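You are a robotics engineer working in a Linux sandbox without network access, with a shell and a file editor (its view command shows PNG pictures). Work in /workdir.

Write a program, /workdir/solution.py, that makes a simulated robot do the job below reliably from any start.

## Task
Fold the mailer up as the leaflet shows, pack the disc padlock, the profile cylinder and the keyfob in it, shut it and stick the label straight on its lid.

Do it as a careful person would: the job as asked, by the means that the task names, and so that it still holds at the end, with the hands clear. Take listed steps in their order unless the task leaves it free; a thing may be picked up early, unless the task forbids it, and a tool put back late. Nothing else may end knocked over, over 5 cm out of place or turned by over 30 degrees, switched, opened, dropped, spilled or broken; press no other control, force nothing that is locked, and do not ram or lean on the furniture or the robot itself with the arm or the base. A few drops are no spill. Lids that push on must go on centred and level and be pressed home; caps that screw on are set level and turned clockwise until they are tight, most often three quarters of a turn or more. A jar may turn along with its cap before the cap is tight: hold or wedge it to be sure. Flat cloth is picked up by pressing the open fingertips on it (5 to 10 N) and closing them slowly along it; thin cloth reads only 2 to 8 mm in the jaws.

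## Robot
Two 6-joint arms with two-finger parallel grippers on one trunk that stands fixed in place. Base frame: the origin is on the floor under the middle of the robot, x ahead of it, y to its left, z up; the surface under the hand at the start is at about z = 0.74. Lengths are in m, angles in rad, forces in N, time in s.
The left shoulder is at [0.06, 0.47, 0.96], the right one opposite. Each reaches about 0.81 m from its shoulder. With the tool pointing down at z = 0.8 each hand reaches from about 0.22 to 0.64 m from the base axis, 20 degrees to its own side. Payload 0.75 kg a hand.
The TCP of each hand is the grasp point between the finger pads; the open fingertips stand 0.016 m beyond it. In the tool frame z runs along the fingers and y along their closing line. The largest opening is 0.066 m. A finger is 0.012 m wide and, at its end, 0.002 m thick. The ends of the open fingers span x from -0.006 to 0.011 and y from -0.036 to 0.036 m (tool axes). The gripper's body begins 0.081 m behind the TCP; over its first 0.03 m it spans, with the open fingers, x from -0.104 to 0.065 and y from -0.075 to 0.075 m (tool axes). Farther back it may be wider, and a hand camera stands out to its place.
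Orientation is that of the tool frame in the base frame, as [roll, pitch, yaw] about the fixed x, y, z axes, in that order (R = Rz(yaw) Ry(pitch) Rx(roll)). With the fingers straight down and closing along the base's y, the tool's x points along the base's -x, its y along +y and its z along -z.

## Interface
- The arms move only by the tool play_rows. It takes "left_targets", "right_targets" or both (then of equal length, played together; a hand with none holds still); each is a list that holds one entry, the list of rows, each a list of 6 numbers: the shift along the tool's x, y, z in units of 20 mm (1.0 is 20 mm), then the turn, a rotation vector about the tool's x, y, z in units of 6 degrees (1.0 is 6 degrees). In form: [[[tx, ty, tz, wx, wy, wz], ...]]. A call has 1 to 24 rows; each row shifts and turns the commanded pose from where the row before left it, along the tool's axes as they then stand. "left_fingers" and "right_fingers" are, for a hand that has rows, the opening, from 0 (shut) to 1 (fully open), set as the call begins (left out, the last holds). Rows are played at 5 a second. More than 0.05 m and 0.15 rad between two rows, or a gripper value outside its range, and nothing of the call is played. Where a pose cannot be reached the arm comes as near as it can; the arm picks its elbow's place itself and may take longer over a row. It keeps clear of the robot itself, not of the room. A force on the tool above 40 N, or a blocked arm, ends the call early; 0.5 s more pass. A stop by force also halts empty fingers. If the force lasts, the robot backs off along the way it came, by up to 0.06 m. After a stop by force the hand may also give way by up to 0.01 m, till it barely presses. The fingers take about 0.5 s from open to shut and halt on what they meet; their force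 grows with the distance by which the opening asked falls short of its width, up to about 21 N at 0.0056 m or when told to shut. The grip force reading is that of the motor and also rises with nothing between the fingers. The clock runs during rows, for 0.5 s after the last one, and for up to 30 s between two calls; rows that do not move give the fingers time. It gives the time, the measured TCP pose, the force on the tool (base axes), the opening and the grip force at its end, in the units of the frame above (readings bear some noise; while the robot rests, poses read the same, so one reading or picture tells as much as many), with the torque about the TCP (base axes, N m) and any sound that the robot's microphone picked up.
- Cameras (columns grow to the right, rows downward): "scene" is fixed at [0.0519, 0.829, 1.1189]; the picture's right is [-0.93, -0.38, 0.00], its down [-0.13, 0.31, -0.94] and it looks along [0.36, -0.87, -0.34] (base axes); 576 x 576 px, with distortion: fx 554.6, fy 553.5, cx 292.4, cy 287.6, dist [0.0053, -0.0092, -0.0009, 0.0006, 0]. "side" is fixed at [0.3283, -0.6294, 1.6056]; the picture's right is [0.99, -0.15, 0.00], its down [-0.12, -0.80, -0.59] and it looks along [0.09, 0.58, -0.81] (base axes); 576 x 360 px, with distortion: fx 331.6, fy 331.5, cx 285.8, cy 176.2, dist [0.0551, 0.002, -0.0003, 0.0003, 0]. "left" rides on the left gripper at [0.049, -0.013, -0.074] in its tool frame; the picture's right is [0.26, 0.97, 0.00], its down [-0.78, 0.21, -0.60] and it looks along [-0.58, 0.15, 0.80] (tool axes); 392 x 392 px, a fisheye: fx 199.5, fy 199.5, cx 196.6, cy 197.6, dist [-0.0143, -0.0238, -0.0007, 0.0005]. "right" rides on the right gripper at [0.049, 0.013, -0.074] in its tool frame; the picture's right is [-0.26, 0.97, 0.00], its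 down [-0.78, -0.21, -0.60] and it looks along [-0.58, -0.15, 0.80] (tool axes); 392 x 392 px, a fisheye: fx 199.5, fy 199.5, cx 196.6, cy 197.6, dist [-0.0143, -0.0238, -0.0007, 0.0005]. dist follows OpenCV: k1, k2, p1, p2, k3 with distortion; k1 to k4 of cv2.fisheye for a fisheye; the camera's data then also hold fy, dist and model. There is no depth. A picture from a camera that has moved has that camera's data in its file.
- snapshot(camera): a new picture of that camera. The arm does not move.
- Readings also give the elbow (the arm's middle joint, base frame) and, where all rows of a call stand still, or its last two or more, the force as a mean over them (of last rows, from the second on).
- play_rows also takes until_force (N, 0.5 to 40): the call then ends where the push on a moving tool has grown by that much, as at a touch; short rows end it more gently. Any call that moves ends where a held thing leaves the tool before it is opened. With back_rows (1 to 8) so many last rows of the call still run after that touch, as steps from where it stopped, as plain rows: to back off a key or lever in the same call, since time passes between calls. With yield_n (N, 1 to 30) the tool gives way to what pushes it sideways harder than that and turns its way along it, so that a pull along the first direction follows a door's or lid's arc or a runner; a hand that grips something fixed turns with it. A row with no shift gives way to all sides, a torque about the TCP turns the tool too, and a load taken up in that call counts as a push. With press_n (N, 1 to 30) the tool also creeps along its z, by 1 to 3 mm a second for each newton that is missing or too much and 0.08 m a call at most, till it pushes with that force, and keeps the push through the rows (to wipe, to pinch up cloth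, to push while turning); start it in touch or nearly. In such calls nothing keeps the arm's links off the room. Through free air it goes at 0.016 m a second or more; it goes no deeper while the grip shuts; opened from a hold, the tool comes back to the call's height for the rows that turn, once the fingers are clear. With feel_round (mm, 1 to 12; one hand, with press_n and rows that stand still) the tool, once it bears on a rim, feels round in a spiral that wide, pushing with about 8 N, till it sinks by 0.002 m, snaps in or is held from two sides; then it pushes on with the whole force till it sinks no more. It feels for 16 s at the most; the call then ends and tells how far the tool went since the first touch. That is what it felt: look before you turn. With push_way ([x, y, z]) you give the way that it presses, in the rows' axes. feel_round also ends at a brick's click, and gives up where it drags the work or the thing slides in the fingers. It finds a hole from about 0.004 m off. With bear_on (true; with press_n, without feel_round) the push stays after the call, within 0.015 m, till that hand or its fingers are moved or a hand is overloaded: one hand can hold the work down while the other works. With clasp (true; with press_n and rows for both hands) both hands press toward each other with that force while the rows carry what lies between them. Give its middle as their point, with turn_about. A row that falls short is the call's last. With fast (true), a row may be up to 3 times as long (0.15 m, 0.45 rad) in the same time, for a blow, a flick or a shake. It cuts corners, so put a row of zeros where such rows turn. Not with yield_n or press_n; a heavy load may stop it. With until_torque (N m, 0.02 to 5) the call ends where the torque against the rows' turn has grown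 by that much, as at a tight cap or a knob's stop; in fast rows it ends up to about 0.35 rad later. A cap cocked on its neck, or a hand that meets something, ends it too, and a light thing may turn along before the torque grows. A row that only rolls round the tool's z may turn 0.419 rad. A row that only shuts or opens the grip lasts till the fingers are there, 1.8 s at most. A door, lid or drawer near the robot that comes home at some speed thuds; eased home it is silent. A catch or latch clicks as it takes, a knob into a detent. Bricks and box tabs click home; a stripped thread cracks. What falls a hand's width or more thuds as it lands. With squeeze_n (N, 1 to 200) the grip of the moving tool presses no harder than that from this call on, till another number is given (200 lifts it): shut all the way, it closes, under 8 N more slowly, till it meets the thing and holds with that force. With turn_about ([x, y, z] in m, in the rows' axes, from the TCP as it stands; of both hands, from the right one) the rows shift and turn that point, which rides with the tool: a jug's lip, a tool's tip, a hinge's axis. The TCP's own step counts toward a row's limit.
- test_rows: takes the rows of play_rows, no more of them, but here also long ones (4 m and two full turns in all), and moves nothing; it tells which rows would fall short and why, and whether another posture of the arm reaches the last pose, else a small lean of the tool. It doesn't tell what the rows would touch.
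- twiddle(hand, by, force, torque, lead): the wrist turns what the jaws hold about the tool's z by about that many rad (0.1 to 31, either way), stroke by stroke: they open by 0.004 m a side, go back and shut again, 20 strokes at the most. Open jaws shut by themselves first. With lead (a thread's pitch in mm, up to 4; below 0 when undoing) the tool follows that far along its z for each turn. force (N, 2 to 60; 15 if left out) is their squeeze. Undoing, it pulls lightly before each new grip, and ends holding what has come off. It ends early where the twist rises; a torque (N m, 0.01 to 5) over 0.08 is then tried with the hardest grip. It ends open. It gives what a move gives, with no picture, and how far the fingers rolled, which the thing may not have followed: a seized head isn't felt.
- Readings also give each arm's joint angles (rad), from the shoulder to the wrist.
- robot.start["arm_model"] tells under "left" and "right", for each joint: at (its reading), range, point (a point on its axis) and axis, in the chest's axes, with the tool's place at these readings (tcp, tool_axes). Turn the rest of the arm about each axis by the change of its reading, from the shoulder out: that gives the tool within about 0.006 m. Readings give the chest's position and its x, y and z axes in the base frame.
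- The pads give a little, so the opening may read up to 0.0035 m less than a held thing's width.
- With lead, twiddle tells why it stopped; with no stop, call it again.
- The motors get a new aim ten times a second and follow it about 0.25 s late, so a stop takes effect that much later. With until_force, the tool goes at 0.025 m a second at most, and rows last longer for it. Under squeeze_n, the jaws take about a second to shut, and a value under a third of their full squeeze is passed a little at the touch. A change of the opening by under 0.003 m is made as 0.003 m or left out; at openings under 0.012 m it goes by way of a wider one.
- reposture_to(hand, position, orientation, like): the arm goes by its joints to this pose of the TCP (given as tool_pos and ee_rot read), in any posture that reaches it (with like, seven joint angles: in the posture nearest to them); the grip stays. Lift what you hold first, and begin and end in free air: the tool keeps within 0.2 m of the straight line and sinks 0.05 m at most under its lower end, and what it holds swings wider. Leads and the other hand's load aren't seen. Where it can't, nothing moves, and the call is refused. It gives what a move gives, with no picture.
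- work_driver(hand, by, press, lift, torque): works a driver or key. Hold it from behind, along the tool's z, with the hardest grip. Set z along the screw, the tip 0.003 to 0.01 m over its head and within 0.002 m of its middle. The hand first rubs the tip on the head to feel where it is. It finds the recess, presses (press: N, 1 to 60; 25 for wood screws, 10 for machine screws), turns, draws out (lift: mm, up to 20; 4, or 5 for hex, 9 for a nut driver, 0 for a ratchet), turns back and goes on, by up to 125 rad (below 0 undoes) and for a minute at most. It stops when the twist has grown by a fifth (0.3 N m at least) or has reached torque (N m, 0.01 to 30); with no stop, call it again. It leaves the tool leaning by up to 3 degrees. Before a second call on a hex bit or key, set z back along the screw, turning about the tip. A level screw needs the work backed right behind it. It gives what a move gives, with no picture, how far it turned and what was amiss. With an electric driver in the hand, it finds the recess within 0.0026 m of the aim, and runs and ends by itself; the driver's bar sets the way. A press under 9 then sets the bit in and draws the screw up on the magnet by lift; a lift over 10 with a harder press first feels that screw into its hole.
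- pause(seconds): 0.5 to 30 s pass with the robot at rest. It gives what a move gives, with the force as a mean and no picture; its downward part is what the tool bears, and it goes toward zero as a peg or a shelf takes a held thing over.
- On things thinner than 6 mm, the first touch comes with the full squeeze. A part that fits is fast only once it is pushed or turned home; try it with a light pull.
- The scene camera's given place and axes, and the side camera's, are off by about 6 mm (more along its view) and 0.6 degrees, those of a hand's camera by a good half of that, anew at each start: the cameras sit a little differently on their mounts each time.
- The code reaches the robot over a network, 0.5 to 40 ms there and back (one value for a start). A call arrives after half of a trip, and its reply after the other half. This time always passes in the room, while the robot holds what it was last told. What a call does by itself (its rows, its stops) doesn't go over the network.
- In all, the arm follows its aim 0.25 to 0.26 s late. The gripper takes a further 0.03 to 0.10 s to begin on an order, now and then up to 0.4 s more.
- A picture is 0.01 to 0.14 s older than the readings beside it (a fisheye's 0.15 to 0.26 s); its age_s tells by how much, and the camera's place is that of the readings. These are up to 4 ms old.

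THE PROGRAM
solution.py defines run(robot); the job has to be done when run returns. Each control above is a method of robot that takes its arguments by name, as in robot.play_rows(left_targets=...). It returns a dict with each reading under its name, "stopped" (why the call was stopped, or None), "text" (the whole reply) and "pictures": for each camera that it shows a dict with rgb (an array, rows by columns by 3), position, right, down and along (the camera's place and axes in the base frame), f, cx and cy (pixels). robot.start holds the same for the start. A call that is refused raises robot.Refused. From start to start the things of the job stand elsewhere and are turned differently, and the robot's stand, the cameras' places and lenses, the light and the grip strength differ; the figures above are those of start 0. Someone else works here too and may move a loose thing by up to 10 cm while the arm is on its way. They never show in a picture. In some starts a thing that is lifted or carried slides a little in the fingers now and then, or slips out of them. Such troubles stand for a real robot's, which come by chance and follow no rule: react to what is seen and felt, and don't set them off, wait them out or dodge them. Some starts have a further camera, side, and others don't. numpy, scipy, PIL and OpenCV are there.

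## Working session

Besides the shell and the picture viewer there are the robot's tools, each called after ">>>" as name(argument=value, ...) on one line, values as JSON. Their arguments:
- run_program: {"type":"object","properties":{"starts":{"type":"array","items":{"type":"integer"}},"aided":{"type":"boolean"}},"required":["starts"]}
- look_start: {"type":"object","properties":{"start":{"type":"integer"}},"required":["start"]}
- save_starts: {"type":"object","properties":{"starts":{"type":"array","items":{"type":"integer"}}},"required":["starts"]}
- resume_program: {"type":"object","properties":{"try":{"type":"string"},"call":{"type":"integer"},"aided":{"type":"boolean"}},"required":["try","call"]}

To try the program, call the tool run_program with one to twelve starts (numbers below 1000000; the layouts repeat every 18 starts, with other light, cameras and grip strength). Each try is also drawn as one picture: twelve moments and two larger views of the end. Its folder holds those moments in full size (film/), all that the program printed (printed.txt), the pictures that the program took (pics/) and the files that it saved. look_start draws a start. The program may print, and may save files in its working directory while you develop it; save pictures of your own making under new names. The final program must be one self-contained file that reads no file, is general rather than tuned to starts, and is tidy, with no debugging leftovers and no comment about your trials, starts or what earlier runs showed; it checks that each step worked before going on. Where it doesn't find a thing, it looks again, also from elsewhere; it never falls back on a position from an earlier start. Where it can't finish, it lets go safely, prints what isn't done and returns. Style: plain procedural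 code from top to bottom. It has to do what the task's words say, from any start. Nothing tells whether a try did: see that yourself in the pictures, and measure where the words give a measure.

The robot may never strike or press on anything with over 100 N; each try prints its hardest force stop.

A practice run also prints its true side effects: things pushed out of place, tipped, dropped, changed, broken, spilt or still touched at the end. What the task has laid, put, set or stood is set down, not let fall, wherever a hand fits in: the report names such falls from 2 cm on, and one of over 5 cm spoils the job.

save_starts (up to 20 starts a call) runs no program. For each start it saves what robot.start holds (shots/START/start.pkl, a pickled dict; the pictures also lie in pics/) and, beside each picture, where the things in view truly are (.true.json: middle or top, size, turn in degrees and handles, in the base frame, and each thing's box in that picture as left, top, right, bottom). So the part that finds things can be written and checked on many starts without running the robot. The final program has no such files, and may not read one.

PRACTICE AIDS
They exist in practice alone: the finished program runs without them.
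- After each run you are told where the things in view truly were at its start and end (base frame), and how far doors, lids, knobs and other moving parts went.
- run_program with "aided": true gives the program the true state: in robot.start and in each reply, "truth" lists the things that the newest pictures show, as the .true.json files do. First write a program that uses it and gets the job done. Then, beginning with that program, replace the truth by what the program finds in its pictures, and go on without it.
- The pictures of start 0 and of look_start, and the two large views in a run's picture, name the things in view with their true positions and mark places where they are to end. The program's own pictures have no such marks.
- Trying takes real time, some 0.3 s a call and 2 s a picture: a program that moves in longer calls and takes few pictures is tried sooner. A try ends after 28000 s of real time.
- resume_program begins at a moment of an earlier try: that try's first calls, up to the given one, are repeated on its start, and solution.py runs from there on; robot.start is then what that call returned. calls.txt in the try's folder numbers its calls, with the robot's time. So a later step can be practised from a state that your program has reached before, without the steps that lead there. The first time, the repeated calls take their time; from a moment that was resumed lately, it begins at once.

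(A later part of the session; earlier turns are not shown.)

>>> run_program(starts=[3,11,12,13,14,15,16,17,19,20,22,24], aided=true)

```text
start 3: the program ran to its end; ended at 1434 s after 1089 calls; force stops 0; side effects: none; picture: runs/085_start3/film.png
truly, at the start (base frame, m): mailer middle [0.271, 0.135, 0.741], turned -105.0 degrees; disc padlock middle [0.439, 0.44, 0.749], turned 42.0 degrees; mailer inside top [0.275, 0.134, 0.743], turned -105.0 degrees; profile cylinder middle [0.481, 0.286, 0.748], turned 109.0 degrees; keyfob middle [0.601, 0.202, 0.748], turned 162.0 degrees; label middle [0.533, -0.281, 0.815], turned -101.0 degrees; mailer right back ear middle [0.33, -0.012, 0.741], turned to 0.0 degrees (shut 90.0, open 0.0); mailer right outer wall middle [0.237, 0.003, 0.741], turned to 0.0 degrees (shut 90.0, open 0.0); mailer right wall top middle [0.227, -0.033, 0.741], turned to 0.0 degrees (shut 90.0, open 0.0); mailer right inner wall middle [0.218, -0.068, 0.741], turned to 0.0 degrees (shut 90.0, open 0.0); mailer back wall middle [0.363, 0.111, 0.741], turned to -0.0 degrees (shut 90.0, open 0.0); mailer right front ear middle [0.148, 0.036, 0.741], turned to -0.0 degrees (shut 90.0, open 0.0); mailer right lid wing middle [0.425, -0.026, 0.741], turned to 0.0 degrees (shut 90.0, open 0.0); mailer left inner wall middle [0.324, 0.339, 0.741], turned to 0.0 degrees (shut 90.0, open 0.0); mailer front wall middle [0.179, 0.159, 0.741], turned to 0.0 degrees (shut 90.0, open 0.0); mailer lid middle [0.454, 0.088, 0.741], turned to -0.0 degrees (shut 90.0, open 0.0)
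truly, at the end (base frame, m): mailer middle [0.396, 0.078, 0.741], turned -85.0 degrees; disc padlock middle [0.396, 0.076, 0.752], turned -81.0 degrees; mailer inside top [0.4, 0.078, 0.743], turned -85.0 degrees; profile cylinder middle [0.398, 0.021, 0.751], turned 4.0 degrees; keyfob middle [0.394, 0.135, 0.751], turned -178.0 degrees; label middle [0.399, 0.056, 0.808], turned -86.0 degrees; mailer left wall top middle [0.388, 0.178, 0.808], turned to 91.7 degrees (shut 90.0, open 0.0); mailer lid middle [0.397, 0.078, 0.806], turned to 91.5 degrees (shut 90.0, open 0.0); mailer left lid wing middle [0.39, 0.167, 0.781], turned to 94.9 degrees (shut 90.0, open 0.0); mailer left inner wall middle [0.389, 0.174, 0.775], turned to 87.7 degrees (shut 90.0, open 0.0); mailer left outer wall middle [0.388, 0.181, 0.775], turned to 89.6 degrees (shut 90.0, open 0.0); mailer left front ear middle [0.354, 0.175, 0.774], turned to 89.5 degrees (shut 90.0, open 0.0); mailer left back ear middle [0.422, 0.18, 0.773], turned to 89.6 degrees (shut 90.0, open 0.0); mailer right wall top middle [0.404, -0.022, 0.808], turned to 93.5 degrees (shut 90.0, open 0.0); mailer back wall middle [0.457, 0.083, 0.775], turned to 90.7 degrees (shut 90.0, open 0.0); mailer front wall middle [0.335, 0.073, 0.775], turned to 89.4 degrees (shut 90.0, open 0.0)
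truly, parts that move: mailer right back ear turns from 90 (shut) to 0 (open) degrees: 0 at the start, -18.5 to 163.9 on the way, 89.6 at the end; mailer right outer wall turns from 90 (shut) to 0 (open) degrees: 0 at the start, -2.7 to 90.4 on the way, 89.6 at the end; mailer right wall top turns from 90 (shut) to 0 (open) degrees: 0 at the start, -0.1 to 98.6 on the way, 93.5 at the end; mailer right inner wall turns from 90 (shut) to 0 (open) degrees: 0 at the start, 0 to 110.7 on the way, 85.9 at the end; mailer back wall turns from 90 (shut) to 0 (open) degrees: -0 at the start, -0 to 91.1 on the way, 90.7 at the end; mailer right front ear turns from 90 (shut) to 0 (open) degrees: -0 at the start, -16.7 to 164.4 on the way, 89.5 at the end; mailer right lid wing turns from 90 (shut) to 0 (open) degrees: 0 at the start, 0 to 165.8 on the way, 98.2 at the end; mailer left inner wall turns from 90 (shut) to 0 (open) degrees: 0 at the start, 0 to 110.8 on the way, 87.7 at the end
time 1433.7 retries []

start 11: the program ran to its end; ended at 1478 s after 1136 calls; force stops 0; side effects: none; picture: runs/085_start11/film.png
truly, at the start (base frame, m): mailer middle [0.343, 0.02, 0.741], turned -62.0 degrees; disc padlock middle [0.408, 0.386, 0.749], turned 44.0 degrees; mailer inside top [0.346, 0.022, 0.743], turned -62.0 degrees; profile cylinder middle [0.478, 0.303, 0.748], turned 14.0 degrees; keyfob middle [0.68, 0.321, 0.748], turned -61.0 degrees; label middle [0.584, -0.309, 0.815], turned -95.0 degrees; mailer left lid wing middle [0.455, 0.212, 0.741], turned to 0.0 degrees (shut 90.0, open 0.0); mailer front wall middle [0.259, -0.024, 0.741], turned to 0.0 degrees (shut 90.0, open 0.0); mailer right outer wall middle [0.407, -0.101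, 0.741], turned to 0.0 degrees (shut 90.0, open 0.0); mailer left back ear middle [0.366, 0.177, 0.741], turned to 0.0 degrees (shut 90.0, open 0.0); mailer back wall middle [0.427, 0.065, 0.741], turned to -0.0 degrees (shut 90.0, open 0.0); mailer right front ear middle [0.319, -0.136, 0.741], turned to -0.0 degrees (shut 90.0, open 0.0); mailer right wall top middle [0.424, -0.133, 0.741], turned to 0.0 degrees (shut 90.0, open 0.0); mailer right back ear middle [0.485, -0.049, 0.741], turned to 0.0 degrees (shut 90.0, open 0.0); mailer right inner wall middle [0.441, -0.166, 0.741], turned to 0.0 degrees (shut 90.0, open 0.0); mailer left inner wall middle [0.245, 0.206, 0.741], turned to 0.0 degrees (shut 90.0, open 0.0)
truly, at the end (base frame, m): mailer middle [0.4, 0.09, 0.741], turned -86.0 degrees; disc padlock middle [0.401, 0.09, 0.752], turned -90.0 degrees; mailer inside top [0.404, 0.09, 0.743], turned -86.0 degrees; profile cylinder middle [0.403, 0.033, 0.751], turned -177.0 degrees; keyfob middle [0.396, 0.148, 0.751], turned -177.0 degrees; label middle [0.402, 0.069, 0.808], turned -86.0 degrees; mailer left wall top middle [0.393, 0.19, 0.808], turned to 91.0 degrees (shut 90.0, open 0.0); mailer lid middle [0.401, 0.09, 0.806], turned to 91.5 degrees (shut 90.0, open 0.0); mailer left lid wing middle [0.395, 0.179, 0.781], turned to 96.3 degrees (shut 90.0, open 0.0); mailer left inner wall middle [0.394, 0.186, 0.775], turned to 88.4 degrees (shut 90.0, open 0.0); mailer left outer wall middle [0.393, 0.193, 0.775], turned to 89.6 degrees (shut 90.0, open 0.0); mailer left back ear middle [0.427, 0.192, 0.773], turned to 89.6 degrees (shut 90.0, open 0.0); mailer left front ear middle [0.359, 0.188, 0.774], turned to 89.5 degrees (shut 90.0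, open 0.0); mailer right wall top middle [0.407, -0.01, 0.808], turned to 93.6 degrees (shut 90.0, open 0.0); mailer back wall middle [0.461, 0.094, 0.775], turned to 90.7 degrees (shut 90.0, open 0.0); mailer front wall middle [0.338, 0.086, 0.775], turned to 89.4 degrees (shut 90.0, open 0.0)
truly, parts that move: mailer left lid wing turns from 90 (shut) to 0 (open) degrees: 0 at the start, -26.7 to 162.9 on the way, 96.3 at the end; mailer front wall turns from 90 (shut) to 0 (open) degrees: 0 at the start, 0 to 92.2 on the way, 89.4 at the end; mailer right outer wall turns from 90 (shut) to 0 (open) degrees: 0 at the start, -6.5 to 90.4 on the way, 89.6 at the end; mailer left back ear turns from 90 (shut) to 0 (open) degrees: 0 at the start, -8.8 to 163.4 on the way, 89.6 at the end; mailer back wall turns from 90 (shut) to 0 (open) degrees: -0 at the start, -0 to 91.1 on the way, 90.7 at the end; mailer right front ear turns from 90 (shut) to 0 (open) degrees: -0 at the start, -8.2 to 164.1 on the way, 89.5 at the end; mailer right wall top turns from 90 (shut) to 0 (open) degrees: 0 at the start, -0.2 to 99.1 on the way, 93.6 at the end; mailer right back ear turns from 90 (shut) to 0 (open) degrees: 0 at the start, -20.3 to 163.3 on the way, 89.6 at the end
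time 1477.8 retries []

start 12: the program ran to its end; ended at 1524 s after 1151 calls; force stops 0; side effects: none; picture: runs/085_start12/film.png
truly, at the start (base frame, m): mailer middle [0.336, 0.004, 0.741], turned -64.0 degrees; disc padlock middle [0.687, 0.405, 0.749], turned -6.0 degrees; mailer inside top [0.34, 0.006, 0.743], turned -64.0 degrees; profile cylinder middle [0.541, 0.304, 0.748], turned 146.0 degrees; keyfob middle [0.681, 0.216, 0.748], turned 13.0 degrees; label middle [0.5, -0.33, 0.815], turned -95.0 degrees; mailer right outer wall middle [0.396, -0.119, 0.741], turned to 0.0 degrees (shut 90.0, open 0.0); mailer front wall middle [0.251, -0.038, 0.741], turned to 0.0 degrees (shut 90.0, open 0.0); mailer left lid wing middle [0.454, 0.192, 0.741], turned to 0.0 degrees (shut 90.0, open 0.0); mailer back wall middle [0.422, 0.046, 0.741], turned to -0.0 degrees (shut 90.0, open 0.0); mailer right front ear middle [0.308, -0.152, 0.741], turned to -0.0 degrees (shut 90.0, open 0.0); mailer right wall top middle [0.412, -0.152, 0.741], turned to 0.0 degrees (shut 90.0, open 0.0); mailer right back ear middle [0.476, -0.07, 0.741], turned to 0.0 degrees (shut 90.0, open 0.0); mailer left back ear middle [0.364, 0.159, 0.741], turned to 0.0 degrees (shut 90.0, open 0.0); mailer right inner wall middle [0.428, -0.185, 0.741], turned to 0.0 degrees (shut 90.0, open 0.0); mailer left outer wall middle [0.276, 0.127, 0.741], turned to 0.0 degrees (shut 90.0, open 0.0)
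truly, at the end (base frame, m): mailer middle [0.389, 0.097, 0.741], turned -86.0 degrees; disc padlock middle [0.388, 0.097, 0.752], turned -82.0 degrees; mailer inside top [0.393, 0.097, 0.743], turned -86.0 degrees; profile cylinder middle [0.396, 0.038, 0.751], turned 3.0 degrees; keyfob middle [0.386, 0.156, 0.751], turned -178.0 degrees; label middle [0.5, -0.33, 0.815], turned -95.0 degrees; mailer left wall top middle [0.382, 0.197, 0.808], turned to 92.7 degrees (shut 90.0, open 0.0); mailer lid middle [0.39, 0.097, 0.806], turned to 91.1 degrees (shut 90.0, open 0.0); mailer left lid wing middle [0.384, 0.186, 0.781], turned to 96.5 degrees (shut 90.0, open 0.0); mailer left inner wall middle [0.382, 0.193, 0.775], turned to 86.7 degrees (shut 90.0, open 0.0); mailer left outer wall middle [0.382, 0.2, 0.775], turned to 89.6 degrees (shut 90.0, open 0.0); mailer right wall top middle [0.396, -0.003, 0.808], turned to 93.6 degrees (shut 90.0, open 0.0); mailer back wall middle [0.45, 0.101, 0.775], turned to 91.1 degrees (shut 90.0, open 0.0); mailer left back ear middle [0.415, 0.199, 0.773], turned to 89.6 degrees (shut 90.0, open 0.0); mailer left front ear middle [0.348, 0.194, 0.774], turned to 89.5 degrees (shut 90.0, open 0.0); mailer front wall middle [0.327, 0.092, 0.775], turned to 89.3 degrees (shut 90.0, open 0.0)
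truly, parts that move: mailer right outer wall turns from 90 (shut) to 0 (open) degrees: 0 at the start, -4.3 to 90.4 on the way, 89.6 at the end; mailer front wall turns from 90 (shut) to 0 (open) degrees: 0 at the start, 0 to 91.5 on the way, 89.3 at the end; mailer left lid wing turns from 90 (shut) to 0 (open) degrees: 0 at the start, -26.7 to 161.7 on the way, 96.5 at the end; mailer back wall turns from 90 (shut) to 0 (open) degrees: -0 at the start, -0 to 91.1 on the way, 91.1 at the end; mailer right front ear turns from 90 (shut) to 0 (open) degrees: -0 at the start, -20.6 to 168.1 on the way, 89.5 at the end; mailer right wall top turns from 90 (shut) to 0 (open) degrees: 0 at the start, -0.4 to 98.7 on the way, 93.6 at the end; mailer right back ear turns from 90 (shut) to 0 (open) degrees: 0 at the start, -18.4 to 163 on the way, 89.6 at the end; mailer left back ear turns from 90 (shut) to 0 (open) degrees: 0 at the start, -7.6 to 162 on the way, 89.6 at the end
   313.1 UNREACHABLE right [ 321. -302.  106.] 0.0162 [0.36 1.22 0.04 0.04 1.85 0.29]
   1370.3 UNREACHABLE right [ 201. -360.  105.] 0.0146 [0.36 1.22 0.04 0.04 1.85 0.34]
   1385.7 SINGULAR right [ 251. -330.  123.] [ 0.42  0.68  1.55  0.91 -0.15  0.98]
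   1424.1 UNREACHABLE right [ 207. -360.  116.] 0.0159 [0.36 1.03 0.51 0.04 1.62 0.28]
   1441.5 SINGULAR right [ 247. -332.  121.] [ 0.41  0.67  1.57  0.68 -0.14  1.19]
   1480.0 UNREACHABLE right [ 203. -361.  106.] 0.0124 [0.36 1.02 0.58 0.04 1.58 0.33]
   1497.2 SINGULAR right [ 246. -330.  124.] [ 0.42  0.66  1.58  0.81 -0.15  1.07]
Stopped at sticking the label on: it did not work. Not done: sticking the label on.
time 1524.2 retries []

start 13: the program ran to its end; ended at 1421 s after 1071 calls; force stops 0; side effects: none; picture: runs/085_start13/film.png
truly, at the start (base frame, m): mailer middle [0.277, 0.023, 0.741], turned -87.0 degrees; disc padlock middle [0.247, 0.347, 0.749], turned 103.0 degrees; mailer inside top [0.281, 0.024, 0.743], turned -87.0 degrees; profile cylinder middle [0.487, 0.277, 0.748], turned 80.0 degrees; keyfob middle [0.614, 0.178, 0.748], turned 89.0 degrees; label middle [0.45, -0.353, 0.815], turned -114.0 degrees; mailer right back ear middle [0.378, -0.099, 0.741], turned to 0.0 degrees (shut 90.0, open 0.0); mailer right outer wall middle [0.285, -0.113, 0.741], turned to 0.0 degrees (shut 90.0, open 0.0); mailer right wall top middle [0.287, -0.15, 0.741], turned to 0.0 degrees (shut 90.0, open 0.0); mailer left back ear middle [0.363, 0.156, 0.741], turned to 0.0 degrees (shut 90.0, open 0.0); mailer right inner wall middle [0.289, -0.186, 0.741], turned to 0.0 degrees (shut 90.0, open 0.0); mailer left inner wall middle [0.264, 0.233, 0.741], turned to 0.0 degrees (shut 90.0, open 0.0); mailer left wall top middle [0.267, 0.197, 0.741], turned to 0.0 degrees (shut 90.0, open 0.0); mailer back wall middle [0.372, 0.029, 0.741], turned to -0.0 degrees (shut 90.0, open 0.0); mailer left outer wall middle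 [0.269, 0.16, 0.741], turned to 0.0 degrees (shut 90.0, open 0.0); mailer right lid wing middle [0.472, -0.083, 0.741], turned to 0.0 degrees (shut 90.0, open 0.0)
truly, at the end (base frame, m): mailer middle [0.386, 0.097, 0.741], turned -85.0 degrees; disc padlock middle [0.387, 0.095, 0.752], turned -86.0 degrees; mailer inside top [0.39, 0.098, 0.743], turned -85.0 degrees; profile cylinder middle [0.39, 0.039, 0.751], turned -175.0 degrees; keyfob middle [0.38, 0.154, 0.751], turned 3.0 degrees; label middle [0.386, 0.076, 0.808], turned -86.0 degrees; mailer left wall top middle [0.378, 0.197, 0.808], turned to 92.1 degrees (shut 90.0, open 0.0); mailer lid middle [0.387, 0.097, 0.806], turned to 91.4 degrees (shut 90.0, open 0.0); mailer left lid wing middle [0.38, 0.187, 0.781], turned to 95.6 degrees (shut 90.0, open 0.0); mailer left inner wall middle [0.378, 0.193, 0.775], turned to 87.3 degrees (shut 90.0, open 0.0); mailer left outer wall middle [0.378, 0.2, 0.775], turned to 89.6 degrees (shut 90.0, open 0.0); mailer left back ear middle [0.411, 0.2, 0.773], turned to 89.6 degrees (shut 90.0, open 0.0); mailer right wall top middle [0.394, -0.003, 0.808], turned to 92.9 degrees (shut 90.0, open 0.0); mailer back wall middle [0.447, 0.102, 0.775], turned to 90.8 degrees (shut 90.0, open 0.0); mailer front wall middle [0.324, 0.092, 0.775], turned to 89.4 degrees (shut 90.0, open 0.0); mailer tuck flap middle [0.327, 0.093, 0.774], turned to 88.2 degrees (shut 90.0, open 0.0)
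truly, parts that move: mailer right back ear turns from 90 (shut) to 0 (open) degrees: 0 at the start, -16.5 to 162.6 on the way, 89.6 at the end; mailer right outer wall turns from 90 (shut) to 0 (open) degrees: 0 at the start, -2.7 to 90.4 on the way, 89.6 at the end; mailer right wall top turns from 90 (shut) to 0 (open) degrees: 0 at the start, -0.2 to 98.4 on the way, 92.9 at the end; mailer left back ear turns from 90 (shut) to 0 (open) degrees: 0 at the start, -16.5 to 160.8 on the way, 89.6 at the end; mailer right inner wall turns from 90 (shut) to 0 (open) degrees: 0 at the start, 0 to 108.8 on the way, 86.5 at the end; mailer left inner wall turns from 90 (shut) to 0 (open) degrees: 0 at the start, 0 to 110.4 on the way, 87.3 at the end; mailer left wall top turns from 90 (shut) to 0 (open) degrees: 0 at the start, 0 to 97.9 on the way, 92.1 at the end; mailer back wall turns from 90 (shut) to 0 (open) degrees: -0 at the start, -0 to 91.1 on the way, 90.8 at the end
time 1420.6 retries []

start 14: the program ran to its end; ended at 1440 s after 1097 calls; force stops 0; side effects: none; picture: runs/085_start14/film.png
truly, at the start (base frame, m): mailer middle [0.305, 0.078, 0.741], turned -83.0 degrees; disc padlock middle [0.534, 0.313, 0.749], turned -169.0 degrees; mailer inside top [0.309, 0.078, 0.743], turned -83.0 degrees; profile cylinder middle [0.412, 0.32, 0.748], turned -10.0 degrees; keyfob middle [0.63, 0.393, 0.748], turned 85.0 degrees; label middle [0.615, -0.258, 0.815], turned -101.0 degrees; mailer right outer wall middle [0.322, -0.058, 0.741], turned to 0.0 degrees (shut 90.0, open 0.0); mailer right wall top middle [0.327, -0.095, 0.741], turned to 0.0 degrees (shut 90.0, open 0.0); mailer right inner wall middle [0.332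, -0.131, 0.741], turned to 0.0 degrees (shut 90.0, open 0.0); mailer right back ear middle [0.414, -0.037, 0.741], turned to 0.0 degrees (shut 90.0, open 0.0); mailer right front ear middle [0.228, -0.06, 0.741], turned to -0.0 degrees (shut 90.0, open 0.0); mailer right lid wing middle [0.507, -0.015, 0.741], turned to 0.0 degrees (shut 90.0, open 0.0); mailer back wall middle [0.4, 0.09, 0.741], turned to -0.0 degrees (shut 90.0, open 0.0); mailer front wall middle [0.211, 0.066, 0.741], turned to 0.0 degrees (shut 90.0, open 0.0); mailer lid middle [0.492, 0.101, 0.741], turned to -0.0 degrees (shut 90.0, open 0.0); mailer left back ear middle [0.382, 0.216, 0.741], turned to 0.0 degrees (shut 90.0, open 0.0)
truly, at the end (base frame, m): mailer middle [0.396, 0.086, 0.741], turned -86.0 degrees; disc padlock middle [0.395, 0.085, 0.752], turned 95.0 degrees; mailer inside top [0.4, 0.086, 0.743], turned -86.0 degrees; profile cylinder middle [0.401, 0.029, 0.751], turned -176.0 degrees; keyfob middle [0.389, 0.143, 0.751], turned 5.0 degrees; label middle [0.398, 0.064, 0.808], turned -87.0 degrees; mailer left wall top middle [0.388, 0.186, 0.808], turned to 90.5 degrees (shut 90.0, open 0.0); mailer lid middle [0.396, 0.086, 0.806], turned to 91.5 degrees (shut 90.0, open 0.0); mailer left lid wing middle [0.39, 0.175, 0.781], turned to 95.8 degrees (shut 90.0, open 0.0); mailer left inner wall middle [0.389, 0.182, 0.775], turned to 88.9 degrees (shut 90.0, open 0.0); mailer left outer wall middle [0.388, 0.189, 0.775], turned to 89.6 degrees (shut 90.0, open 0.0); mailer left front ear middle [0.354, 0.183, 0.774], turned to 89.5 degrees (shut 90.0, open 0.0); mailer left back ear middle [0.422, 0.188, 0.773], turned to 89.6 degrees (shut 90.0, open 0.0); mailer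 right wall top middle [0.403, -0.014, 0.808], turned to 93.5 degrees (shut 90.0, open 0.0); mailer back wall middle [0.456, 0.09, 0.775], turned to 90.7 degrees (shut 90.0, open 0.0); mailer front wall middle [0.334, 0.081, 0.775], turned to 89.4 degrees (shut 90.0, open 0.0)
truly, parts that move: mailer right outer wall turns from 90 (shut) to 0 (open) degrees: 0 at the start, -4.3 to 90.4 on the way, 89.6 at the end; mailer right wall top turns from 90 (shut) to 0 (open) degrees: 0 at the start, -0.1 to 99 on the way, 93.5 at the end; mailer right inner wall turns from 90 (shut) to 0 (open) degrees: 0 at the start, 0 to 105.5 on the way, 85.8 at the end; mailer right back ear turns from 90 (shut) to 0 (open) degrees: 0 at the start, -18.2 to 165.1 on the way, 89.5 at the end; mailer right front ear turns from 90 (shut) to 0 (open) degrees: -0 at the start, -15.9 to 160.4 on the way, 89.5 at the end; mailer right lid wing turns from 90 (shut) to 0 (open) degrees: 0 at the start, -0.3 to 163.3 on the way, 97.1 at the end; mailer back wall turns from 90 (shut) to 0 (open) degrees: -0 at the start, -0 to 91.1 on the way, 90.7 at the end; mailer front wall turns from 90 (shut) to 0 (open) degrees: 0 at the start, 0 to 92.2 on the way, 89.4 at the end
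time 1439.9 retries ['right wing']

start 15: the program ran to its end; ended at 1439 s after 1090 calls; force stops 0; side effects: none; picture: runs/085_start15/film.png
truly, at the start (base frame, m): mailer middle [0.323, 0.012, 0.741], turned -58.0 degrees; disc padlock middle [0.505, 0.297, 0.749], turned 32.0 degrees; mailer inside top [0.326, 0.014, 0.743], turned -58.0 degrees; profile cylinder middle [0.255, 0.37, 0.748], turned -112.0 degrees; keyfob middle [0.628, 0.254, 0.748], turned 68.0 degrees; label middle [0.419, -0.285, 0.815], turned -121.0 degrees; mailer right outer wall middle [0.395, -0.105, 0.741], turned to 0.0 degrees (shut 90.0, open 0.0); mailer right front ear middle [0.31, -0.146, 0.741], turned to -0.0 degrees (shut 90.0, open 0.0); mailer right wall top middle [0.414, -0.136, 0.741], turned to 0.0 degrees (shut 90.0, open 0.0); mailer front wall middle [0.242, -0.037, 0.741], turned to 0.0 degrees (shut 90.0, open 0.0); mailer right back ear middle [0.469, -0.047, 0.741], turned to 0.0 degrees (shut 90.0, open 0.0); mailer back wall middle [0.404, 0.062, 0.741], turned to -0.0 degrees (shut 90.0, open 0.0); mailer right inner wall middle [0.433, -0.167, 0.741], turned to 0.0 degrees (shut 90.0, open 0.0); mailer left lid wing middle [0.423, 0.211, 0.741], turned to 0.0 degrees (shut 90.0, open 0.0); mailer left outer wall middle [0.251, 0.129, 0.741], turned to 0.0 degrees (shut 90.0, open 0.0); mailer right lid wing middle [0.545, 0.011, 0.741], turned to 0.0 degrees (shut 90.0, open 0.0)
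truly, at the end (base frame, m): mailer middle [0.377, 0.097, 0.741], turned -94.0 degrees; disc padlock middle [0.378, 0.095, 0.752], turned -94.0 degrees; mailer inside top [0.381, 0.097, 0.743], turned -94.0 degrees; profile cylinder middle [0.371, 0.038, 0.751], turned -3.0 degrees; keyfob middle [0.38, 0.153, 0.751], turned 177.0 degrees; label middle [0.377, 0.074, 0.808], turned -94.0 degrees; mailer left wall top middle [0.384, 0.197, 0.808], turned to 92.2 degrees (shut 90.0, open 0.0); mailer lid middle [0.378, 0.097, 0.806], turned to 91.5 degrees (shut 90.0, open 0.0); mailer left lid wing middle [0.385, 0.187, 0.781], turned to 95.1 degrees (shut 90.0, open 0.0); mailer left inner wall middle [0.384, 0.193, 0.775], turned to 87.2 degrees (shut 90.0, open 0.0); mailer left outer wall middle [0.385, 0.2, 0.775], turned to 89.6 degrees (shut 90.0, open 0.0); mailer left front ear middle [0.35, 0.199, 0.774], turned to 89.5 degrees (shut 90.0, open 0.0); mailer left back ear middle [0.418, 0.195, 0.773], turned to 89.6 degrees (shut 90.0, open 0.0); mailer right wall top middle [0.37, -0.003, 0.808], turned to 91.4 degrees (shut 90.0, open 0.0); mailer back wall middle [0.438, 0.093, 0.775], turned to 90.7 degrees (shut 90.0, open 0.0); mailer front wall middle [0.316, 0.101, 0.775], turned to 89.4 degrees (shut 90.0, open 0.0)
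truly, parts that move: mailer right outer wall turns from 90 (shut) to 0 (open) degrees: 0 at the start, -3.7 to 90.4 on the way, 89.6 at the end; mailer right front ear turns from 90 (shut) to 0 (open) degrees: -0 at the start, -28.8 to 162.1 on the way, 89.5 at the end; mailer right wall top turns from 90 (shut) to 0 (open) degrees: 0 at the start, -0.2 to 98.4 on the way, 91.4 at the end; mailer front wall turns from 90 (shut) to 0 (open) degrees: 0 at the start, 0 to 92.2 on the way, 89.4 at the end; mailer right back ear turns from 90 (shut) to 0 (open) degrees: 0 at the start, -17.7 to 160.7 on the way, 89.6 at the end; mailer back wall turns from 90 (shut) to 0 (open) degrees: -0 at the start, -0 to 91.1 on the way, 90.7 at the end; mailer right inner wall turns from 90 (shut) to 0 (open) degrees: 0 at the start, 0 to 110.8 on the way, 88 at the end; mailer left lid wing turns from 90 (shut) to 0 (open) degrees: 0 at the start, -27.1 to 160.5 on the way, 95.1 at the end
   883.2 NEAR LIMIT/JUMP right [ -38. -196.   64.] [0.89 0.34 2.12 0.79 0.2  0.29] [ 0.04 -0.02 -0.04 -0.54 -0.02  0.57]
time 1439.2 retries []

start 16: the program ran to its end; ended at 1435 s after 1100 calls; force stops 0; side effects: none; picture: runs/085_start16/film.png
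truly, at the start (base frame, m): mailer middle [0.279, 0.025, 0.741], turned -89.0 degrees; disc padlock middle [0.32, 0.392, 0.749], turned -54.0 degrees; mailer inside top [0.283, 0.025, 0.743], turned -89.0 degrees; profile cylinder middle [0.503, 0.36, 0.748], turned 54.0 degrees; keyfob middle [0.478, 0.262, 0.748], turned -86.0 degrees; label middle [0.48, -0.379, 0.815], turned -125.0 degrees; mailer right back ear middle [0.376, -0.1, 0.741], turned to 0.0 degrees (shut 90.0, open 0.0); mailer back wall middle [0.374, 0.027, 0.741], turned to -0.0 degrees (shut 90.0, open 0.0); mailer right outer wall middle [0.282, -0.112, 0.741], turned to 0.0 degrees (shut 90.0, open 0.0); mailer right wall top middle [0.283, -0.149, 0.741], turned to 0.0 degrees (shut 90.0, open 0.0); mailer right lid wing middle [0.471, -0.088, 0.741], turned to 0.0 degrees (shut 90.0, open 0.0); mailer lid middle [0.468, 0.029, 0.741], turned to -0.0 degrees (shut 90.0, open 0.0); mailer right inner wall middle [0.284, -0.185, 0.741], turned to 0.0 degrees (shut 90.0, open 0.0); mailer right front ear middle [0.188, -0.104, 0.741], turned to -0.0 degrees (shut 90.0, open 0.0); mailer front wall middle [0.185, 0.023, 0.741], turned to 0.0 degrees (shut 90.0, open 0.0); mailer left back ear middle [0.37, 0.155, 0.741], turned to 0.0 degrees (shut 90.0, open 0.0)
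truly, at the end (base frame, m): mailer middle [0.398, 0.082, 0.741], turned -86.0 degrees; disc padlock middle [0.394, 0.083, 0.752], turned 94.0 degrees; mailer inside top [0.402, 0.082, 0.743], turned -86.0 degrees; profile cylinder middle [0.4, 0.025, 0.751], turned -174.0 degrees; keyfob middle [0.393, 0.143, 0.751], turned -178.0 degrees; label middle [0.401, 0.061, 0.808], turned -86.0 degrees; mailer left wall top middle [0.39, 0.182, 0.808], turned to 91.2 degrees (shut 90.0, open 0.0); mailer lid middle [0.398, 0.082, 0.806], turned to 91.5 degrees (shut 90.0, open 0.0); mailer left lid wing middle [0.392, 0.171, 0.781], turned to 95.8 degrees (shut 90.0, open 0.0); mailer left inner wall middle [0.391, 0.178, 0.775], turned to 88.2 degrees (shut 90.0, open 0.0); mailer left outer wall middle [0.39, 0.185, 0.775], turned to 89.6 degrees (shut 90.0, open 0.0); mailer left back ear middle [0.424, 0.184, 0.773], turned to 89.6 degrees (shut 90.0, open 0.0); mailer left front ear middle [0.356, 0.179, 0.774], turned to 89.5 degrees (shut 90.0, open 0.0); mailer right wall top middle [0.405, -0.018, 0.808], turned to 93.7 degrees (shut 90.0, open 0.0); mailer back wall middle [0.459, 0.086, 0.775], turned to 90.7 degrees (shut 90.0, open 0.0); mailer front wall middle [0.336, 0.077, 0.775], turned to 89.4 degrees (shut 90.0, open 0.0)
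truly, parts that move: mailer right back ear turns from 90 (shut) to 0 (open) degrees: 0 at the start, -14.2 to 163.4 on the way, 89.6 at the end; mailer back wall turns from 90 (shut) to 0 (open) degrees: -0 at the start, -0 to 91.1 on the way, 90.7 at the end; mailer right outer wall turns from 90 (shut) to 0 (open) degrees: 0 at the start, -2.7 to 90.4 on the way, 89.6 at the end; mailer right wall top turns from 90 (shut) to 0 (open) degrees: 0 at the start, -0.1 to 98.8 on the way, 93.7 at the end; mailer right lid wing turns from 90 (shut) to 0 (open) degrees: 0 at the start, -0.1 to 163.5 on the way, 95.1 at the end; mailer lid turns from 90 (shut) to 0 (open) degrees: -0 at the start, -1.3 to 91.5 on the way, 91.5 at the end; mailer right inner wall turns from 90 (shut) to 0 (open) degrees: 0 at the start, 0 to 110.7 on the way, 85.7 at the end; mailer right front ear turns from 90 (shut) to 0 (open) degrees: -0 at the start, -18.9 to 167.4 on the way, 89.5 at the end
time 1435.3 retries []

start 17: the program ran to its end; ended at 1486 s after 1118 calls; force stops 0; side effects: none; picture: runs/085_start17/film.png
truly, at the start (base frame, m): mailer middle [0.284, 0.098, 0.741], turned -123.0 degrees; disc padlock middle [0.458, 0.31, 0.749], turned -139.0 degrees; mailer inside top [0.287, 0.095, 0.743], turned -123.0 degrees; profile cylinder middle [0.618, 0.406, 0.748], turned 127.0 degrees; keyfob middle [0.623, 0.213, 0.748], turned 121.0 degrees; label middle [0.517, -0.266, 0.815], turned -94.0 degrees; mailer back wall middle [0.364, 0.046, 0.741], turned to -0.0 degrees (shut 90.0, open 0.0); mailer right back ear middle [0.294, -0.06, 0.741], turned to 0.0 degrees (shut 90.0, open 0.0); mailer right lid wing middle [0.38, -0.103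, 0.741], turned to 0.0 degrees (shut 90.0, open 0.0); mailer lid middle [0.443, -0.004, 0.741], turned to -0.0 degrees (shut 90.0, open 0.0); mailer right outer wall middle [0.21, -0.018, 0.741], turned to 0.0 degrees (shut 90.0, open 0.0); mailer left inner wall middle [0.397, 0.275, 0.741], turned to 0.0 degrees (shut 90.0, open 0.0); mailer left wall top middle [0.377, 0.244, 0.741], turned to 0.0 degrees (shut 90.0, open 0.0); mailer right wall top middle [0.19, -0.049, 0.741], turned to 0.0 degrees (shut 90.0, open 0.0); mailer tuck flap middle [0.518, -0.052, 0.741], turned to -0.0 degrees (shut 90.0, open 0.0); mailer left outer wall middle [0.358, 0.213, 0.741], turned to 0.0 degrees (shut 90.0, open 0.0)
truly, at the end (base frame, m): mailer middle [0.377, 0.085, 0.741], turned -87.0 degrees; disc padlock middle [0.376, 0.084, 0.752], turned 95.0 degrees; mailer inside top [0.381, 0.086, 0.743], turned -87.0 degrees; profile cylinder middle [0.378, 0.028, 0.751], turned 3.0 degrees; keyfob middle [0.373, 0.143, 0.751], turned 1.0 degrees; label middle [0.38, 0.064, 0.808], turned -87.0 degrees; mailer left wall top middle [0.371, 0.185, 0.808], turned to 92.3 degrees (shut 90.0, open 0.0); mailer lid middle [0.378, 0.085, 0.806], turned to 91.5 degrees (shut 90.0, open 0.0); mailer left lid wing middle [0.373, 0.174, 0.781], turned to 98.2 degrees (shut 90.0, open 0.0); mailer left inner wall middle [0.371, 0.182, 0.775], turned to 87.0 degrees (shut 90.0, open 0.0); mailer left outer wall middle [0.371, 0.189, 0.775], turned to 89.6 degrees (shut 90.0, open 0.0); mailer left front ear middle [0.337, 0.183, 0.774], turned to 89.5 degrees (shut 90.0, open 0.0); mailer right wall top middle [0.383, -0.015, 0.808], turned to 92.3 degrees (shut 90.0, open 0.0);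 mailer back wall middle [0.438, 0.089, 0.775], turned to 90.7 degrees (shut 90.0, open 0.0); mailer front wall middle [0.315, 0.082, 0.775], turned to 89.4 degrees (shut 90.0, open 0.0); mailer tuck flap middle [0.318, 0.082, 0.774], turned to 88.1 degrees (shut 90.0, open 0.0)
truly, parts that move: mailer back wall turns from 90 (shut) to 0 (open) degrees: -0 at the start, -0 to 91.1 on the way, 90.7 at the end; mailer right back ear turns from 90 (shut) to 0 (open) degrees: 0 at the start, -14.3 to 162.6 on the way, 89.5 at the end; mailer right lid wing turns from 90 (shut) to 0 (open) degrees: 0 at the start, 0 to 163.1 on the way, 97.2 at the end; mailer lid turns from 90 (shut) to 0 (open) degrees: -0 at the start, -1.4 to 91.5 on the way, 91.5 at the end; mailer right outer wall turns from 90 (shut) to 0 (open) degrees: 0 at the start, -1.2 to 90.4 on the way, 89.6 at the end; mailer left inner wall turns from 90 (shut) to 0 (open) degrees: 0 at the start, 0 to 109.4 on the way, 87 at the end; mailer left wall top turns from 90 (shut) to 0 (open) degrees: 0 at the start, -0.1 to 98.6 on the way, 92.3 at the end; mailer right wall top turns from 90 (shut) to 0 (open) degrees: 0 at the start, -0.1 to 99.3 on the way, 92.3 at the end
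time 1486.0 retries ['right outer wall']

start 19: the program ran to its end; ended at 1216 s after 940 calls; force stops 0; side effects: none; picture: runs/085_start19/film.png
truly, at the start (base frame, m): mailer middle [0.328, 0.007, 0.741], turned -119.0 degrees; disc padlock middle [0.646, 0.17, 0.749], turned 54.0 degrees; mailer inside top [0.332, 0.005, 0.743], turned -119.0 degrees; profile cylinder middle [0.367, 0.352, 0.748], turned 133.0 degrees; keyfob middle [0.605, 0.354, 0.748], turned -87.0 degrees; label middle [0.628, -0.393, 0.815], turned -56.0 degrees; mailer back wall middle [0.412, -0.039, 0.741], turned to -0.0 degrees (shut 90.0, open 0.0); mailer right back ear middle [0.35, -0.15, 0.741], turned to 0.0 degrees (shut 90.0, open 0.0); mailer right outer wall middle [0.263, -0.114, 0.741], turned to 0.0 degrees (shut 90.0, open 0.0); mailer right wall top middle [0.245, -0.146, 0.741], turned to 0.0 degrees (shut 90.0, open 0.0); mailer right lid wing middle [0.439, -0.186, 0.741], turned to 0.0 degrees (shut 90.0, open 0.0); mailer lid middle [0.494, -0.083, 0.741], turned to -0.0 degrees (shut 90.0, open 0.0); mailer front wall middle [0.245, 0.052, 0.741], turned to 0.0 degrees (shut 90.0, open 0.0); mailer right inner wall middle [0.228, -0.178, 0.741], turned to 0.0 degrees (shut 90.0, open 0.0); mailer right front ear middle [0.185, -0.061, 0.741], turned to -0.0 degrees (shut 90.0, open 0.0); mailer left inner wall middle [0.429, 0.191, 0.741], turned to 0.0 degrees (shut 90.0, open 0.0)
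truly, at the end (base frame, m): mailer middle [0.393, 0.095, 0.741], turned -87.0 degrees; disc padlock middle [0.463, 0.487, 0.765], turned 101.0 degrees; mailer inside top [0.397, 0.095, 0.743], turned -87.0 degrees; profile cylinder middle [0.467, 0.48, 0.748], turned 180.0 degrees; keyfob middle [0.605, 0.354, 0.748], turned -87.0 degrees; label middle [0.628, -0.393, 0.815], turned -56.0 degrees; mailer left lid wing middle [0.444, 0.215, 0.869], turned to 2.7 degrees (shut 90.0, open 0.0); mailer right lid wing middle [0.456, -0.019, 0.869], turned to 1.1 degrees (shut 90.0, open 0.0); mailer tuck flap middle [0.445, 0.098, 0.958], turned to 0.0 degrees (shut 90.0, open 0.0); mailer right wall top middle [0.398, -0.005, 0.808], turned to 92.9 degrees (shut 90.0, open 0.0); mailer left wall top middle [0.388, 0.195, 0.808], turned to 92.2 degrees (shut 90.0, open 0.0); mailer left back ear middle [0.422, 0.197, 0.774], turned to 89.5 degrees (shut 90.0, open 0.0); mailer right outer wall middle [0.398, -0.008, 0.775], turned to 89.6 degrees (shut 90.0, open 0.0); mailer right front ear middle [0.363, -0.006, 0.774], turned to 89.5 degrees (shut 90.0, open 0.0); label feeder middle [0.65, -0.379, 0.777], turned -56.0 degrees; mailer lid middle [0.451, 0.098, 0.868], turned to 4.3 degrees (shut 90.0, open 0.0)
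truly, parts that move: mailer back wall turns from 90 (shut) to 0 (open) degrees: -0 at the start, -0 to 90.8 on the way, 89.4 at the end; mailer right back ear turns from 90 (shut) to 0 (open) degrees: 0 at the start, -18.9 to 165.2 on the way, 89.5 at the end; mailer right outer wall turns from 90 (shut) to 0 (open) degrees: 0 at the start, -2.3 to 90.4 on the way, 89.6 at the end; mailer right wall top turns from 90 (shut) to 0 (open) degrees: 0 at the start, -0.1 to 99.1 on the way, 92.9 at the end; mailer right lid wing turns from 90 (shut) to 0 (open) degrees: 0 at the start, 0 to 14.8 on the way, 1.1 at the end; mailer lid turns from 90 (shut) to 0 (open) degrees: -0 at the start, -0.9 to 6.8 on the way, 4.3 at the end; mailer front wall turns from 90 (shut) to 0 (open) degrees: 0 at the start, 0 to 91.4 on the way, 89.3 at the end; mailer right inner wall turns from 90 (shut) to 0 (open) degrees: 0 at the start, 0 to 109.1 on the way, 86.5 at the end
   103.7 SINGULAR left [-72. 453.  36.] [ 0.06  0.33  2.21  0.09  0.12 -0.05]
Stopped at packing the profile cylinder: it did not work. Not done: packing the profile cylinder, packing the keyfob, packing the disc padlock, folding the right wing, folding the left wing, shutting the lid, sticking the label on.
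time 1215.8 retries ['right outer wall', 'right outer wall']

start 20: the program ran to its end; ended at 1481 s after 1150 calls; force stops 0; side effects: none; picture: runs/085_start20/film.png
truly, at the start (base frame, m): mailer middle [0.292, -0.008, 0.741], turned -63.0 degrees; disc padlock middle [0.585, 0.332, 0.749], turned 41.0 degrees; mailer inside top [0.296, -0.007, 0.743], turned -63.0 degrees; profile cylinder middle [0.442, 0.353, 0.748], turned 134.0 degrees; keyfob middle [0.493, 0.261, 0.748], turned -22.0 degrees; label middle [0.567, -0.322, 0.815], turned -121.0 degrees; mailer left lid wing middle [0.407, 0.182, 0.741], turned to 0.0 degrees (shut 90.0, open 0.0); mailer left back ear middle [0.317, 0.148, 0.741], turned to 0.0 degrees (shut 90.0, open 0.0); mailer front wall middle [0.208, -0.052, 0.741], turned to 0.0 degrees (shut 90.0, open 0.0); mailer right front ear middle [0.267, -0.165, 0.741], turned to -0.0 degrees (shut 90.0, open 0.0); mailer right outer wall middle [0.355, -0.13, 0.741], turned to 0.0 degrees (shut 90.0, open 0.0); mailer left wall top middle [0.213, 0.146, 0.741], turned to 0.0 degrees (shut 90.0, open 0.0); mailer left inner wall middle [0.196, 0.178, 0.741], turned to 0.0 degrees (shut 90.0, open 0.0); mailer left outer wall middle [0.229, 0.113, 0.741], turned to 0.0 degrees (shut 90.0, open 0.0); mailer back wall middle [0.377, 0.035, 0.741], turned to -0.0 degrees (shut 90.0, open 0.0); mailer right wall top middle [0.372, -0.163, 0.741], turned to 0.0 degrees (shut 90.0, open 0.0)
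truly, at the end (base frame, m): mailer middle [0.374, 0.09, 0.741], turned -86.0 degrees; disc padlock middle [0.373, 0.089, 0.752], turned -86.0 degrees; mailer inside top [0.378, 0.09, 0.743], turned -86.0 degrees; profile cylinder middle [0.377, 0.033, 0.751], turned 5.0 degrees; keyfob middle [0.369, 0.147, 0.751], turned -177.0 degrees; label middle [0.376, 0.069, 0.808], turned -86.0 degrees; mailer left wall top middle [0.367, 0.19, 0.808], turned to 90.8 degrees (shut 90.0, open 0.0); mailer lid middle [0.375, 0.09, 0.806], turned to 91.5 degrees (shut 90.0, open 0.0); mailer left lid wing middle [0.369, 0.179, 0.781], turned to 96.6 degrees (shut 90.0, open 0.0); mailer left inner wall middle [0.368, 0.186, 0.775], turned to 88.6 degrees (shut 90.0, open 0.0); mailer left outer wall middle [0.367, 0.193, 0.775], turned to 89.6 degrees (shut 90.0, open 0.0); mailer left front ear middle [0.333, 0.187, 0.774], turned to 89.5 degrees (shut 90.0, open 0.0); mailer left back ear middle [0.401, 0.192, 0.773], turned to 89.6 degrees (shut 90.0, open 0.0); mailer right wall top middle [0.381, -0.01, 0.808], turned to 93.3 degrees (shut 90.0, open 0.0); mailer back wall middle [0.435, 0.094, 0.775], turned to 90.7 degrees (shut 90.0, open 0.0); mailer front wall middle [0.312, 0.086, 0.775], turned to 89.4 degrees (shut 90.0, open 0.0)
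truly, parts that move: mailer left lid wing turns from 90 (shut) to 0 (open) degrees: 0 at the start, -25.9 to 162.2 on the way, 96.6 at the end; mailer left back ear turns from 90 (shut) to 0 (open) degrees: 0 at the start, -15 to 160.6 on the way, 89.6 at the end; mailer front wall turns from 90 (shut) to 0 (open) degrees: 0 at the start, 0 to 91.4 on the way, 89.4 at the end; mailer right front ear turns from 90 (shut) to 0 (open) degrees: -0 at the start, -18.7 to 163.4 on the way, 89.5 at the end; mailer right outer wall turns from 90 (shut) to 0 (open) degrees: 0 at the start, -1.7 to 90.4 on the way, 89.6 at the end; mailer left wall top turns from 90 (shut) to 0 (open) degrees: 0 at the start, -0.1 to 98.3 on the way, 90.8 at the end; mailer left inner wall turns from 90 (shut) to 0 (open) degrees: 0 at the start, 0 to 110.9 on the way, 88.6 at the end; mailer left outer wall turns from 90 (shut) to 0 (open) degrees: 0 at the start, -0.1 to 90.5 on the way, 89.6 at the end
time 1481.4 retries ['right outer wall']

start 22: the program ran to its end; ended at 1107 s after 843 calls; force stops 4, the hardest at 40 N; side effects: none; picture: runs/085_start22/film.png
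truly, at the start (base frame, m): mailer middle [0.271, 0.143, 0.741], turned -100.0 degrees; disc padlock middle [0.396, 0.331, 0.749], turned 36.0 degrees; mailer inside top [0.275, 0.143, 0.743], turned -100.0 degrees; profile cylinder middle [0.435, 0.479, 0.748], turned 145.0 degrees; keyfob middle [0.555, 0.42, 0.748], turned 130.0 degrees; label middle [0.465, -0.29, 0.815], turned -71.0 degrees; mailer right outer wall middle [0.247, 0.008, 0.741], turned to 0.0 degrees (shut 90.0, open 0.0); mailer right wall top middle [0.24, -0.028, 0.741], turned to 0.0 degrees (shut 90.0, open 0.0); mailer right back ear middle [0.34, 0.001, 0.741], turned to 0.0 degrees (shut 90.0, open 0.0); mailer right inner wall middle [0.234, -0.064, 0.741], turned to 0.0 degrees (shut 90.0, open 0.0); mailer right front ear middle [0.156, 0.034, 0.741], turned to -0.0 degrees (shut 90.0, open 0.0); mailer right lid wing middle [0.436, -0.005, 0.741], turned to 0.0 degrees (shut 90.0, open 0.0); mailer back wall middle [0.365, 0.126, 0.741], turned to -0.0 degrees (shut 90.0, open 0.0); mailer front wall middle [0.178, 0.16, 0.741], turned to 0.0 degrees (shut 90.0, open 0.0); mailer lid middle [0.456, 0.11, 0.741], turned to -0.0 degrees (shut 90.0, open 0.0); mailer left inner wall middle [0.308, 0.35, 0.741], turned to 0.0 degrees (shut 90.0, open 0.0)
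truly, at the end (base frame, m): mailer middle [0.384, 0.069, 0.741], turned -93.0 degrees; disc padlock middle [0.314, 0.519, 0.749], turned 88.0 degrees; mailer inside top [0.388, 0.069, 0.743], turned -93.0 degrees; profile cylinder middle [0.435, 0.479, 0.748], turned 145.0 degrees; keyfob middle [0.555, 0.42, 0.748], turned 130.0 degrees; label middle [0.465, -0.29, 0.815], turned -71.0 degrees; mailer tuck flap middle [0.436, 0.066, 0.958], turned to 0.0 degrees (shut 90.0, open 0.0); mailer left lid wing middle [0.449, 0.182, 0.869], turned to -2.6 degrees (shut 90.0, open 0.0); mailer right lid wing middle [0.434, -0.051, 0.869], turned to 0.1 degrees (shut 90.0, open 0.0); mailer left wall top middle [0.39, 0.169, 0.808], turned to 94.0 degrees (shut 90.0, open 0.0); mailer lid middle [0.441, 0.065, 0.868], turned to 2.1 degrees (shut 90.0, open 0.0); mailer left outer wall middle [0.39, 0.172, 0.775], turned to 89.6 degrees (shut 90.0, open 0.0); mailer left front ear middle [0.356, 0.171, 0.774], turned to 89.6 degrees (shut 90.0, open 0.0); mailer left inner wall middle [0.39, 0.165, 0.775], turned to 85.4 degrees (shut 90.0, open 0.0); mailer right front ear middle [0.344, -0.027, 0.774], turned to 94.5 degrees (shut 90.0, open 0.0); mailer left back ear middle [0.423, 0.167, 0.773], turned to 89.6 degrees (shut 90.0, open 0.0)
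truly, parts that move: mailer right outer wall turns from 90 (shut) to 0 (open) degrees: 0 at the start, -1.3 to 2.4 on the way, 0.1 at the end; mailer right wall top turns from 90 (shut) to 0 (open) degrees: 0 at the start, -0.1 to 2.8 on the way, -0.1 at the end; mailer right back ear turns from 90 (shut) to 0 (open) degrees: 0 at the start, -16.5 to 163.3 on the way, 89.2 at the end; mailer right inner wall turns from 90 (shut) to 0 (open) degrees: 0 at the start, 0 to 0.9 on the way, 0.4 at the end; mailer right front ear turns from 90 (shut) to 0 (open) degrees: -0 at the start, -25.2 to 168.7 on the way, 94.5 at the end; mailer right lid wing turns from 90 (shut) to 0 (open) degrees: 0 at the start, 0 to 0.1 on the way, 0.1 at the end; mailer back wall turns from 90 (shut) to 0 (open) degrees: -0 at the start, -0 to 91.2 on the way, 91 at the end; mailer front wall turns from 90 (shut) to 0 (open) degrees: 0 at the start, 0 to 90.5 on the way, 90 at the end
Stopped at rolling the left side in: it did not work. Not done: rolling the left side in, lifting the right side, rolling the right side in, packing the profile cylinder, packing the keyfob, packing the disc padlock, folding the right wing, folding the left wing, shutting the lid, sticking the label on.
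time 1106.8 retries ['left outer wall', 'left outer wall', 'left outer wall']

start 24: the program ran to its end; ended at 1418 s after 1070 calls; force stops 0; side effects: none; picture: runs/085_start24/film.png
truly, at the start (base frame, m): mailer middle [0.272, -0.008, 0.741], turned -106.0 degrees; disc padlock middle [0.369, 0.318, 0.749], turned -1.0 degrees; mailer inside top [0.276, -0.009, 0.743], turned -106.0 degrees; profile cylinder middle [0.604, 0.251, 0.748], turned -83.0 degrees; keyfob middle [0.487, 0.142, 0.748], turned -140.0 degrees; label middle [0.529, -0.336, 0.815], turned -102.0 degrees; mailer back wall middle [0.363, -0.035, 0.741], turned to -0.0 degrees (shut 90.0, open 0.0); mailer left inner wall middle [0.331, 0.193, 0.741], turned to 0.0 degrees (shut 90.0, open 0.0); mailer right back ear middle [0.326, -0.157, 0.741], turned to 0.0 degrees (shut 90.0, open 0.0); mailer left wall top middle [0.321, 0.159, 0.741], turned to 0.0 degrees (shut 90.0, open 0.0); mailer lid middle [0.453, -0.061, 0.741], turned to -0.0 degrees (shut 90.0, open 0.0); mailer left outer wall middle [0.31, 0.123, 0.741], turned to 0.0 degrees (shut 90.0, open 0.0); mailer right outer wall middle [0.233, -0.14, 0.741], turned to 0.0 degrees (shut 90.0, open 0.0); mailer right lid wing middle [0.42, -0.174, 0.741], turned to 0.0 degrees (shut 90.0, open 0.0); mailer left back ear middle [0.398, 0.088, 0.741], turned to 0.0 degrees (shut 90.0, open 0.0); mailer right wall top middle [0.223, -0.175, 0.741], turned to 0.0 degrees (shut 90.0, open 0.0)
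truly, at the end (base frame, m): mailer middle [0.399, 0.091, 0.741], turned -85.0 degrees; disc padlock middle [0.4, 0.089, 0.752], turned -85.0 degrees; mailer inside top [0.403, 0.092, 0.743], turned -85.0 degrees; profile cylinder middle [0.404, 0.033, 0.751], turned -175.0 degrees; keyfob middle [0.393, 0.147, 0.751], turned 3.0 degrees; label middle [0.401, 0.07, 0.808], turned -85.0 degrees; mailer left wall top middle [0.389, 0.191, 0.808], turned to 90.7 degrees (shut 90.0, open 0.0); mailer lid middle [0.4, 0.091, 0.806], turned to 91.5 degrees (shut 90.0, open 0.0); mailer left lid wing middle [0.391, 0.18, 0.781], turned to 96.1 degrees (shut 90.0, open 0.0); mailer left inner wall middle [0.39, 0.187, 0.775], turned to 88.7 degrees (shut 90.0, open 0.0); mailer left outer wall middle [0.389, 0.194, 0.775], turned to 89.6 degrees (shut 90.0, open 0.0); mailer left front ear middle [0.355, 0.188, 0.774], turned to 89.5 degrees (shut 90.0, open 0.0); mailer left back ear middle [0.423, 0.194, 0.773], turned to 89.6 degrees (shut 90.0, open 0.0); mailer right wall top middle [0.408, -0.008, 0.808], turned to 91.2 degrees (shut 90.0, open 0.0); mailer back wall middle [0.46, 0.097, 0.775], turned to 90.7 degrees (shut 90.0, open 0.0); mailer front wall middle [0.337, 0.085, 0.775], turned to 89.4 degrees (shut 90.0, open 0.0)
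truly, parts that move: mailer back wall turns from 90 (shut) to 0 (open) degrees: -0 at the start, -0 to 91.1 on the way, 90.7 at the end; mailer left inner wall turns from 90 (shut) to 0 (open) degrees: 0 at the start, 0 to 110.7 on the way, 88.7 at the end; mailer right back ear turns from 90 (shut) to 0 (open) degrees: 0 at the start, -17.5 to 164 on the way, 89.6 at the end; mailer left wall top turns from 90 (shut) to 0 (open) degrees: 0 at the start, -0.1 to 98.2 on the way, 90.7 at the end; mailer lid turns from 90 (shut) to 0 (open) degrees: -0 at the start, -1.4 to 91.5 on the way, 91.5 at the end; mailer left outer wall turns from 90 (shut) to 0 (open) degrees: 0 at the start, -0.1 to 90.5 on the way, 89.6 at the end; mailer right outer wall turns from 90 (shut) to 0 (open) degrees: 0 at the start, -3.9 to 90.4 on the way, 89.6 at the end; mailer right lid wing turns from 90 (shut) to 0 (open) degrees: 0 at the start, 0 to 161.3 on the way, 96.1 at the end
time 1418.4 retries []
```

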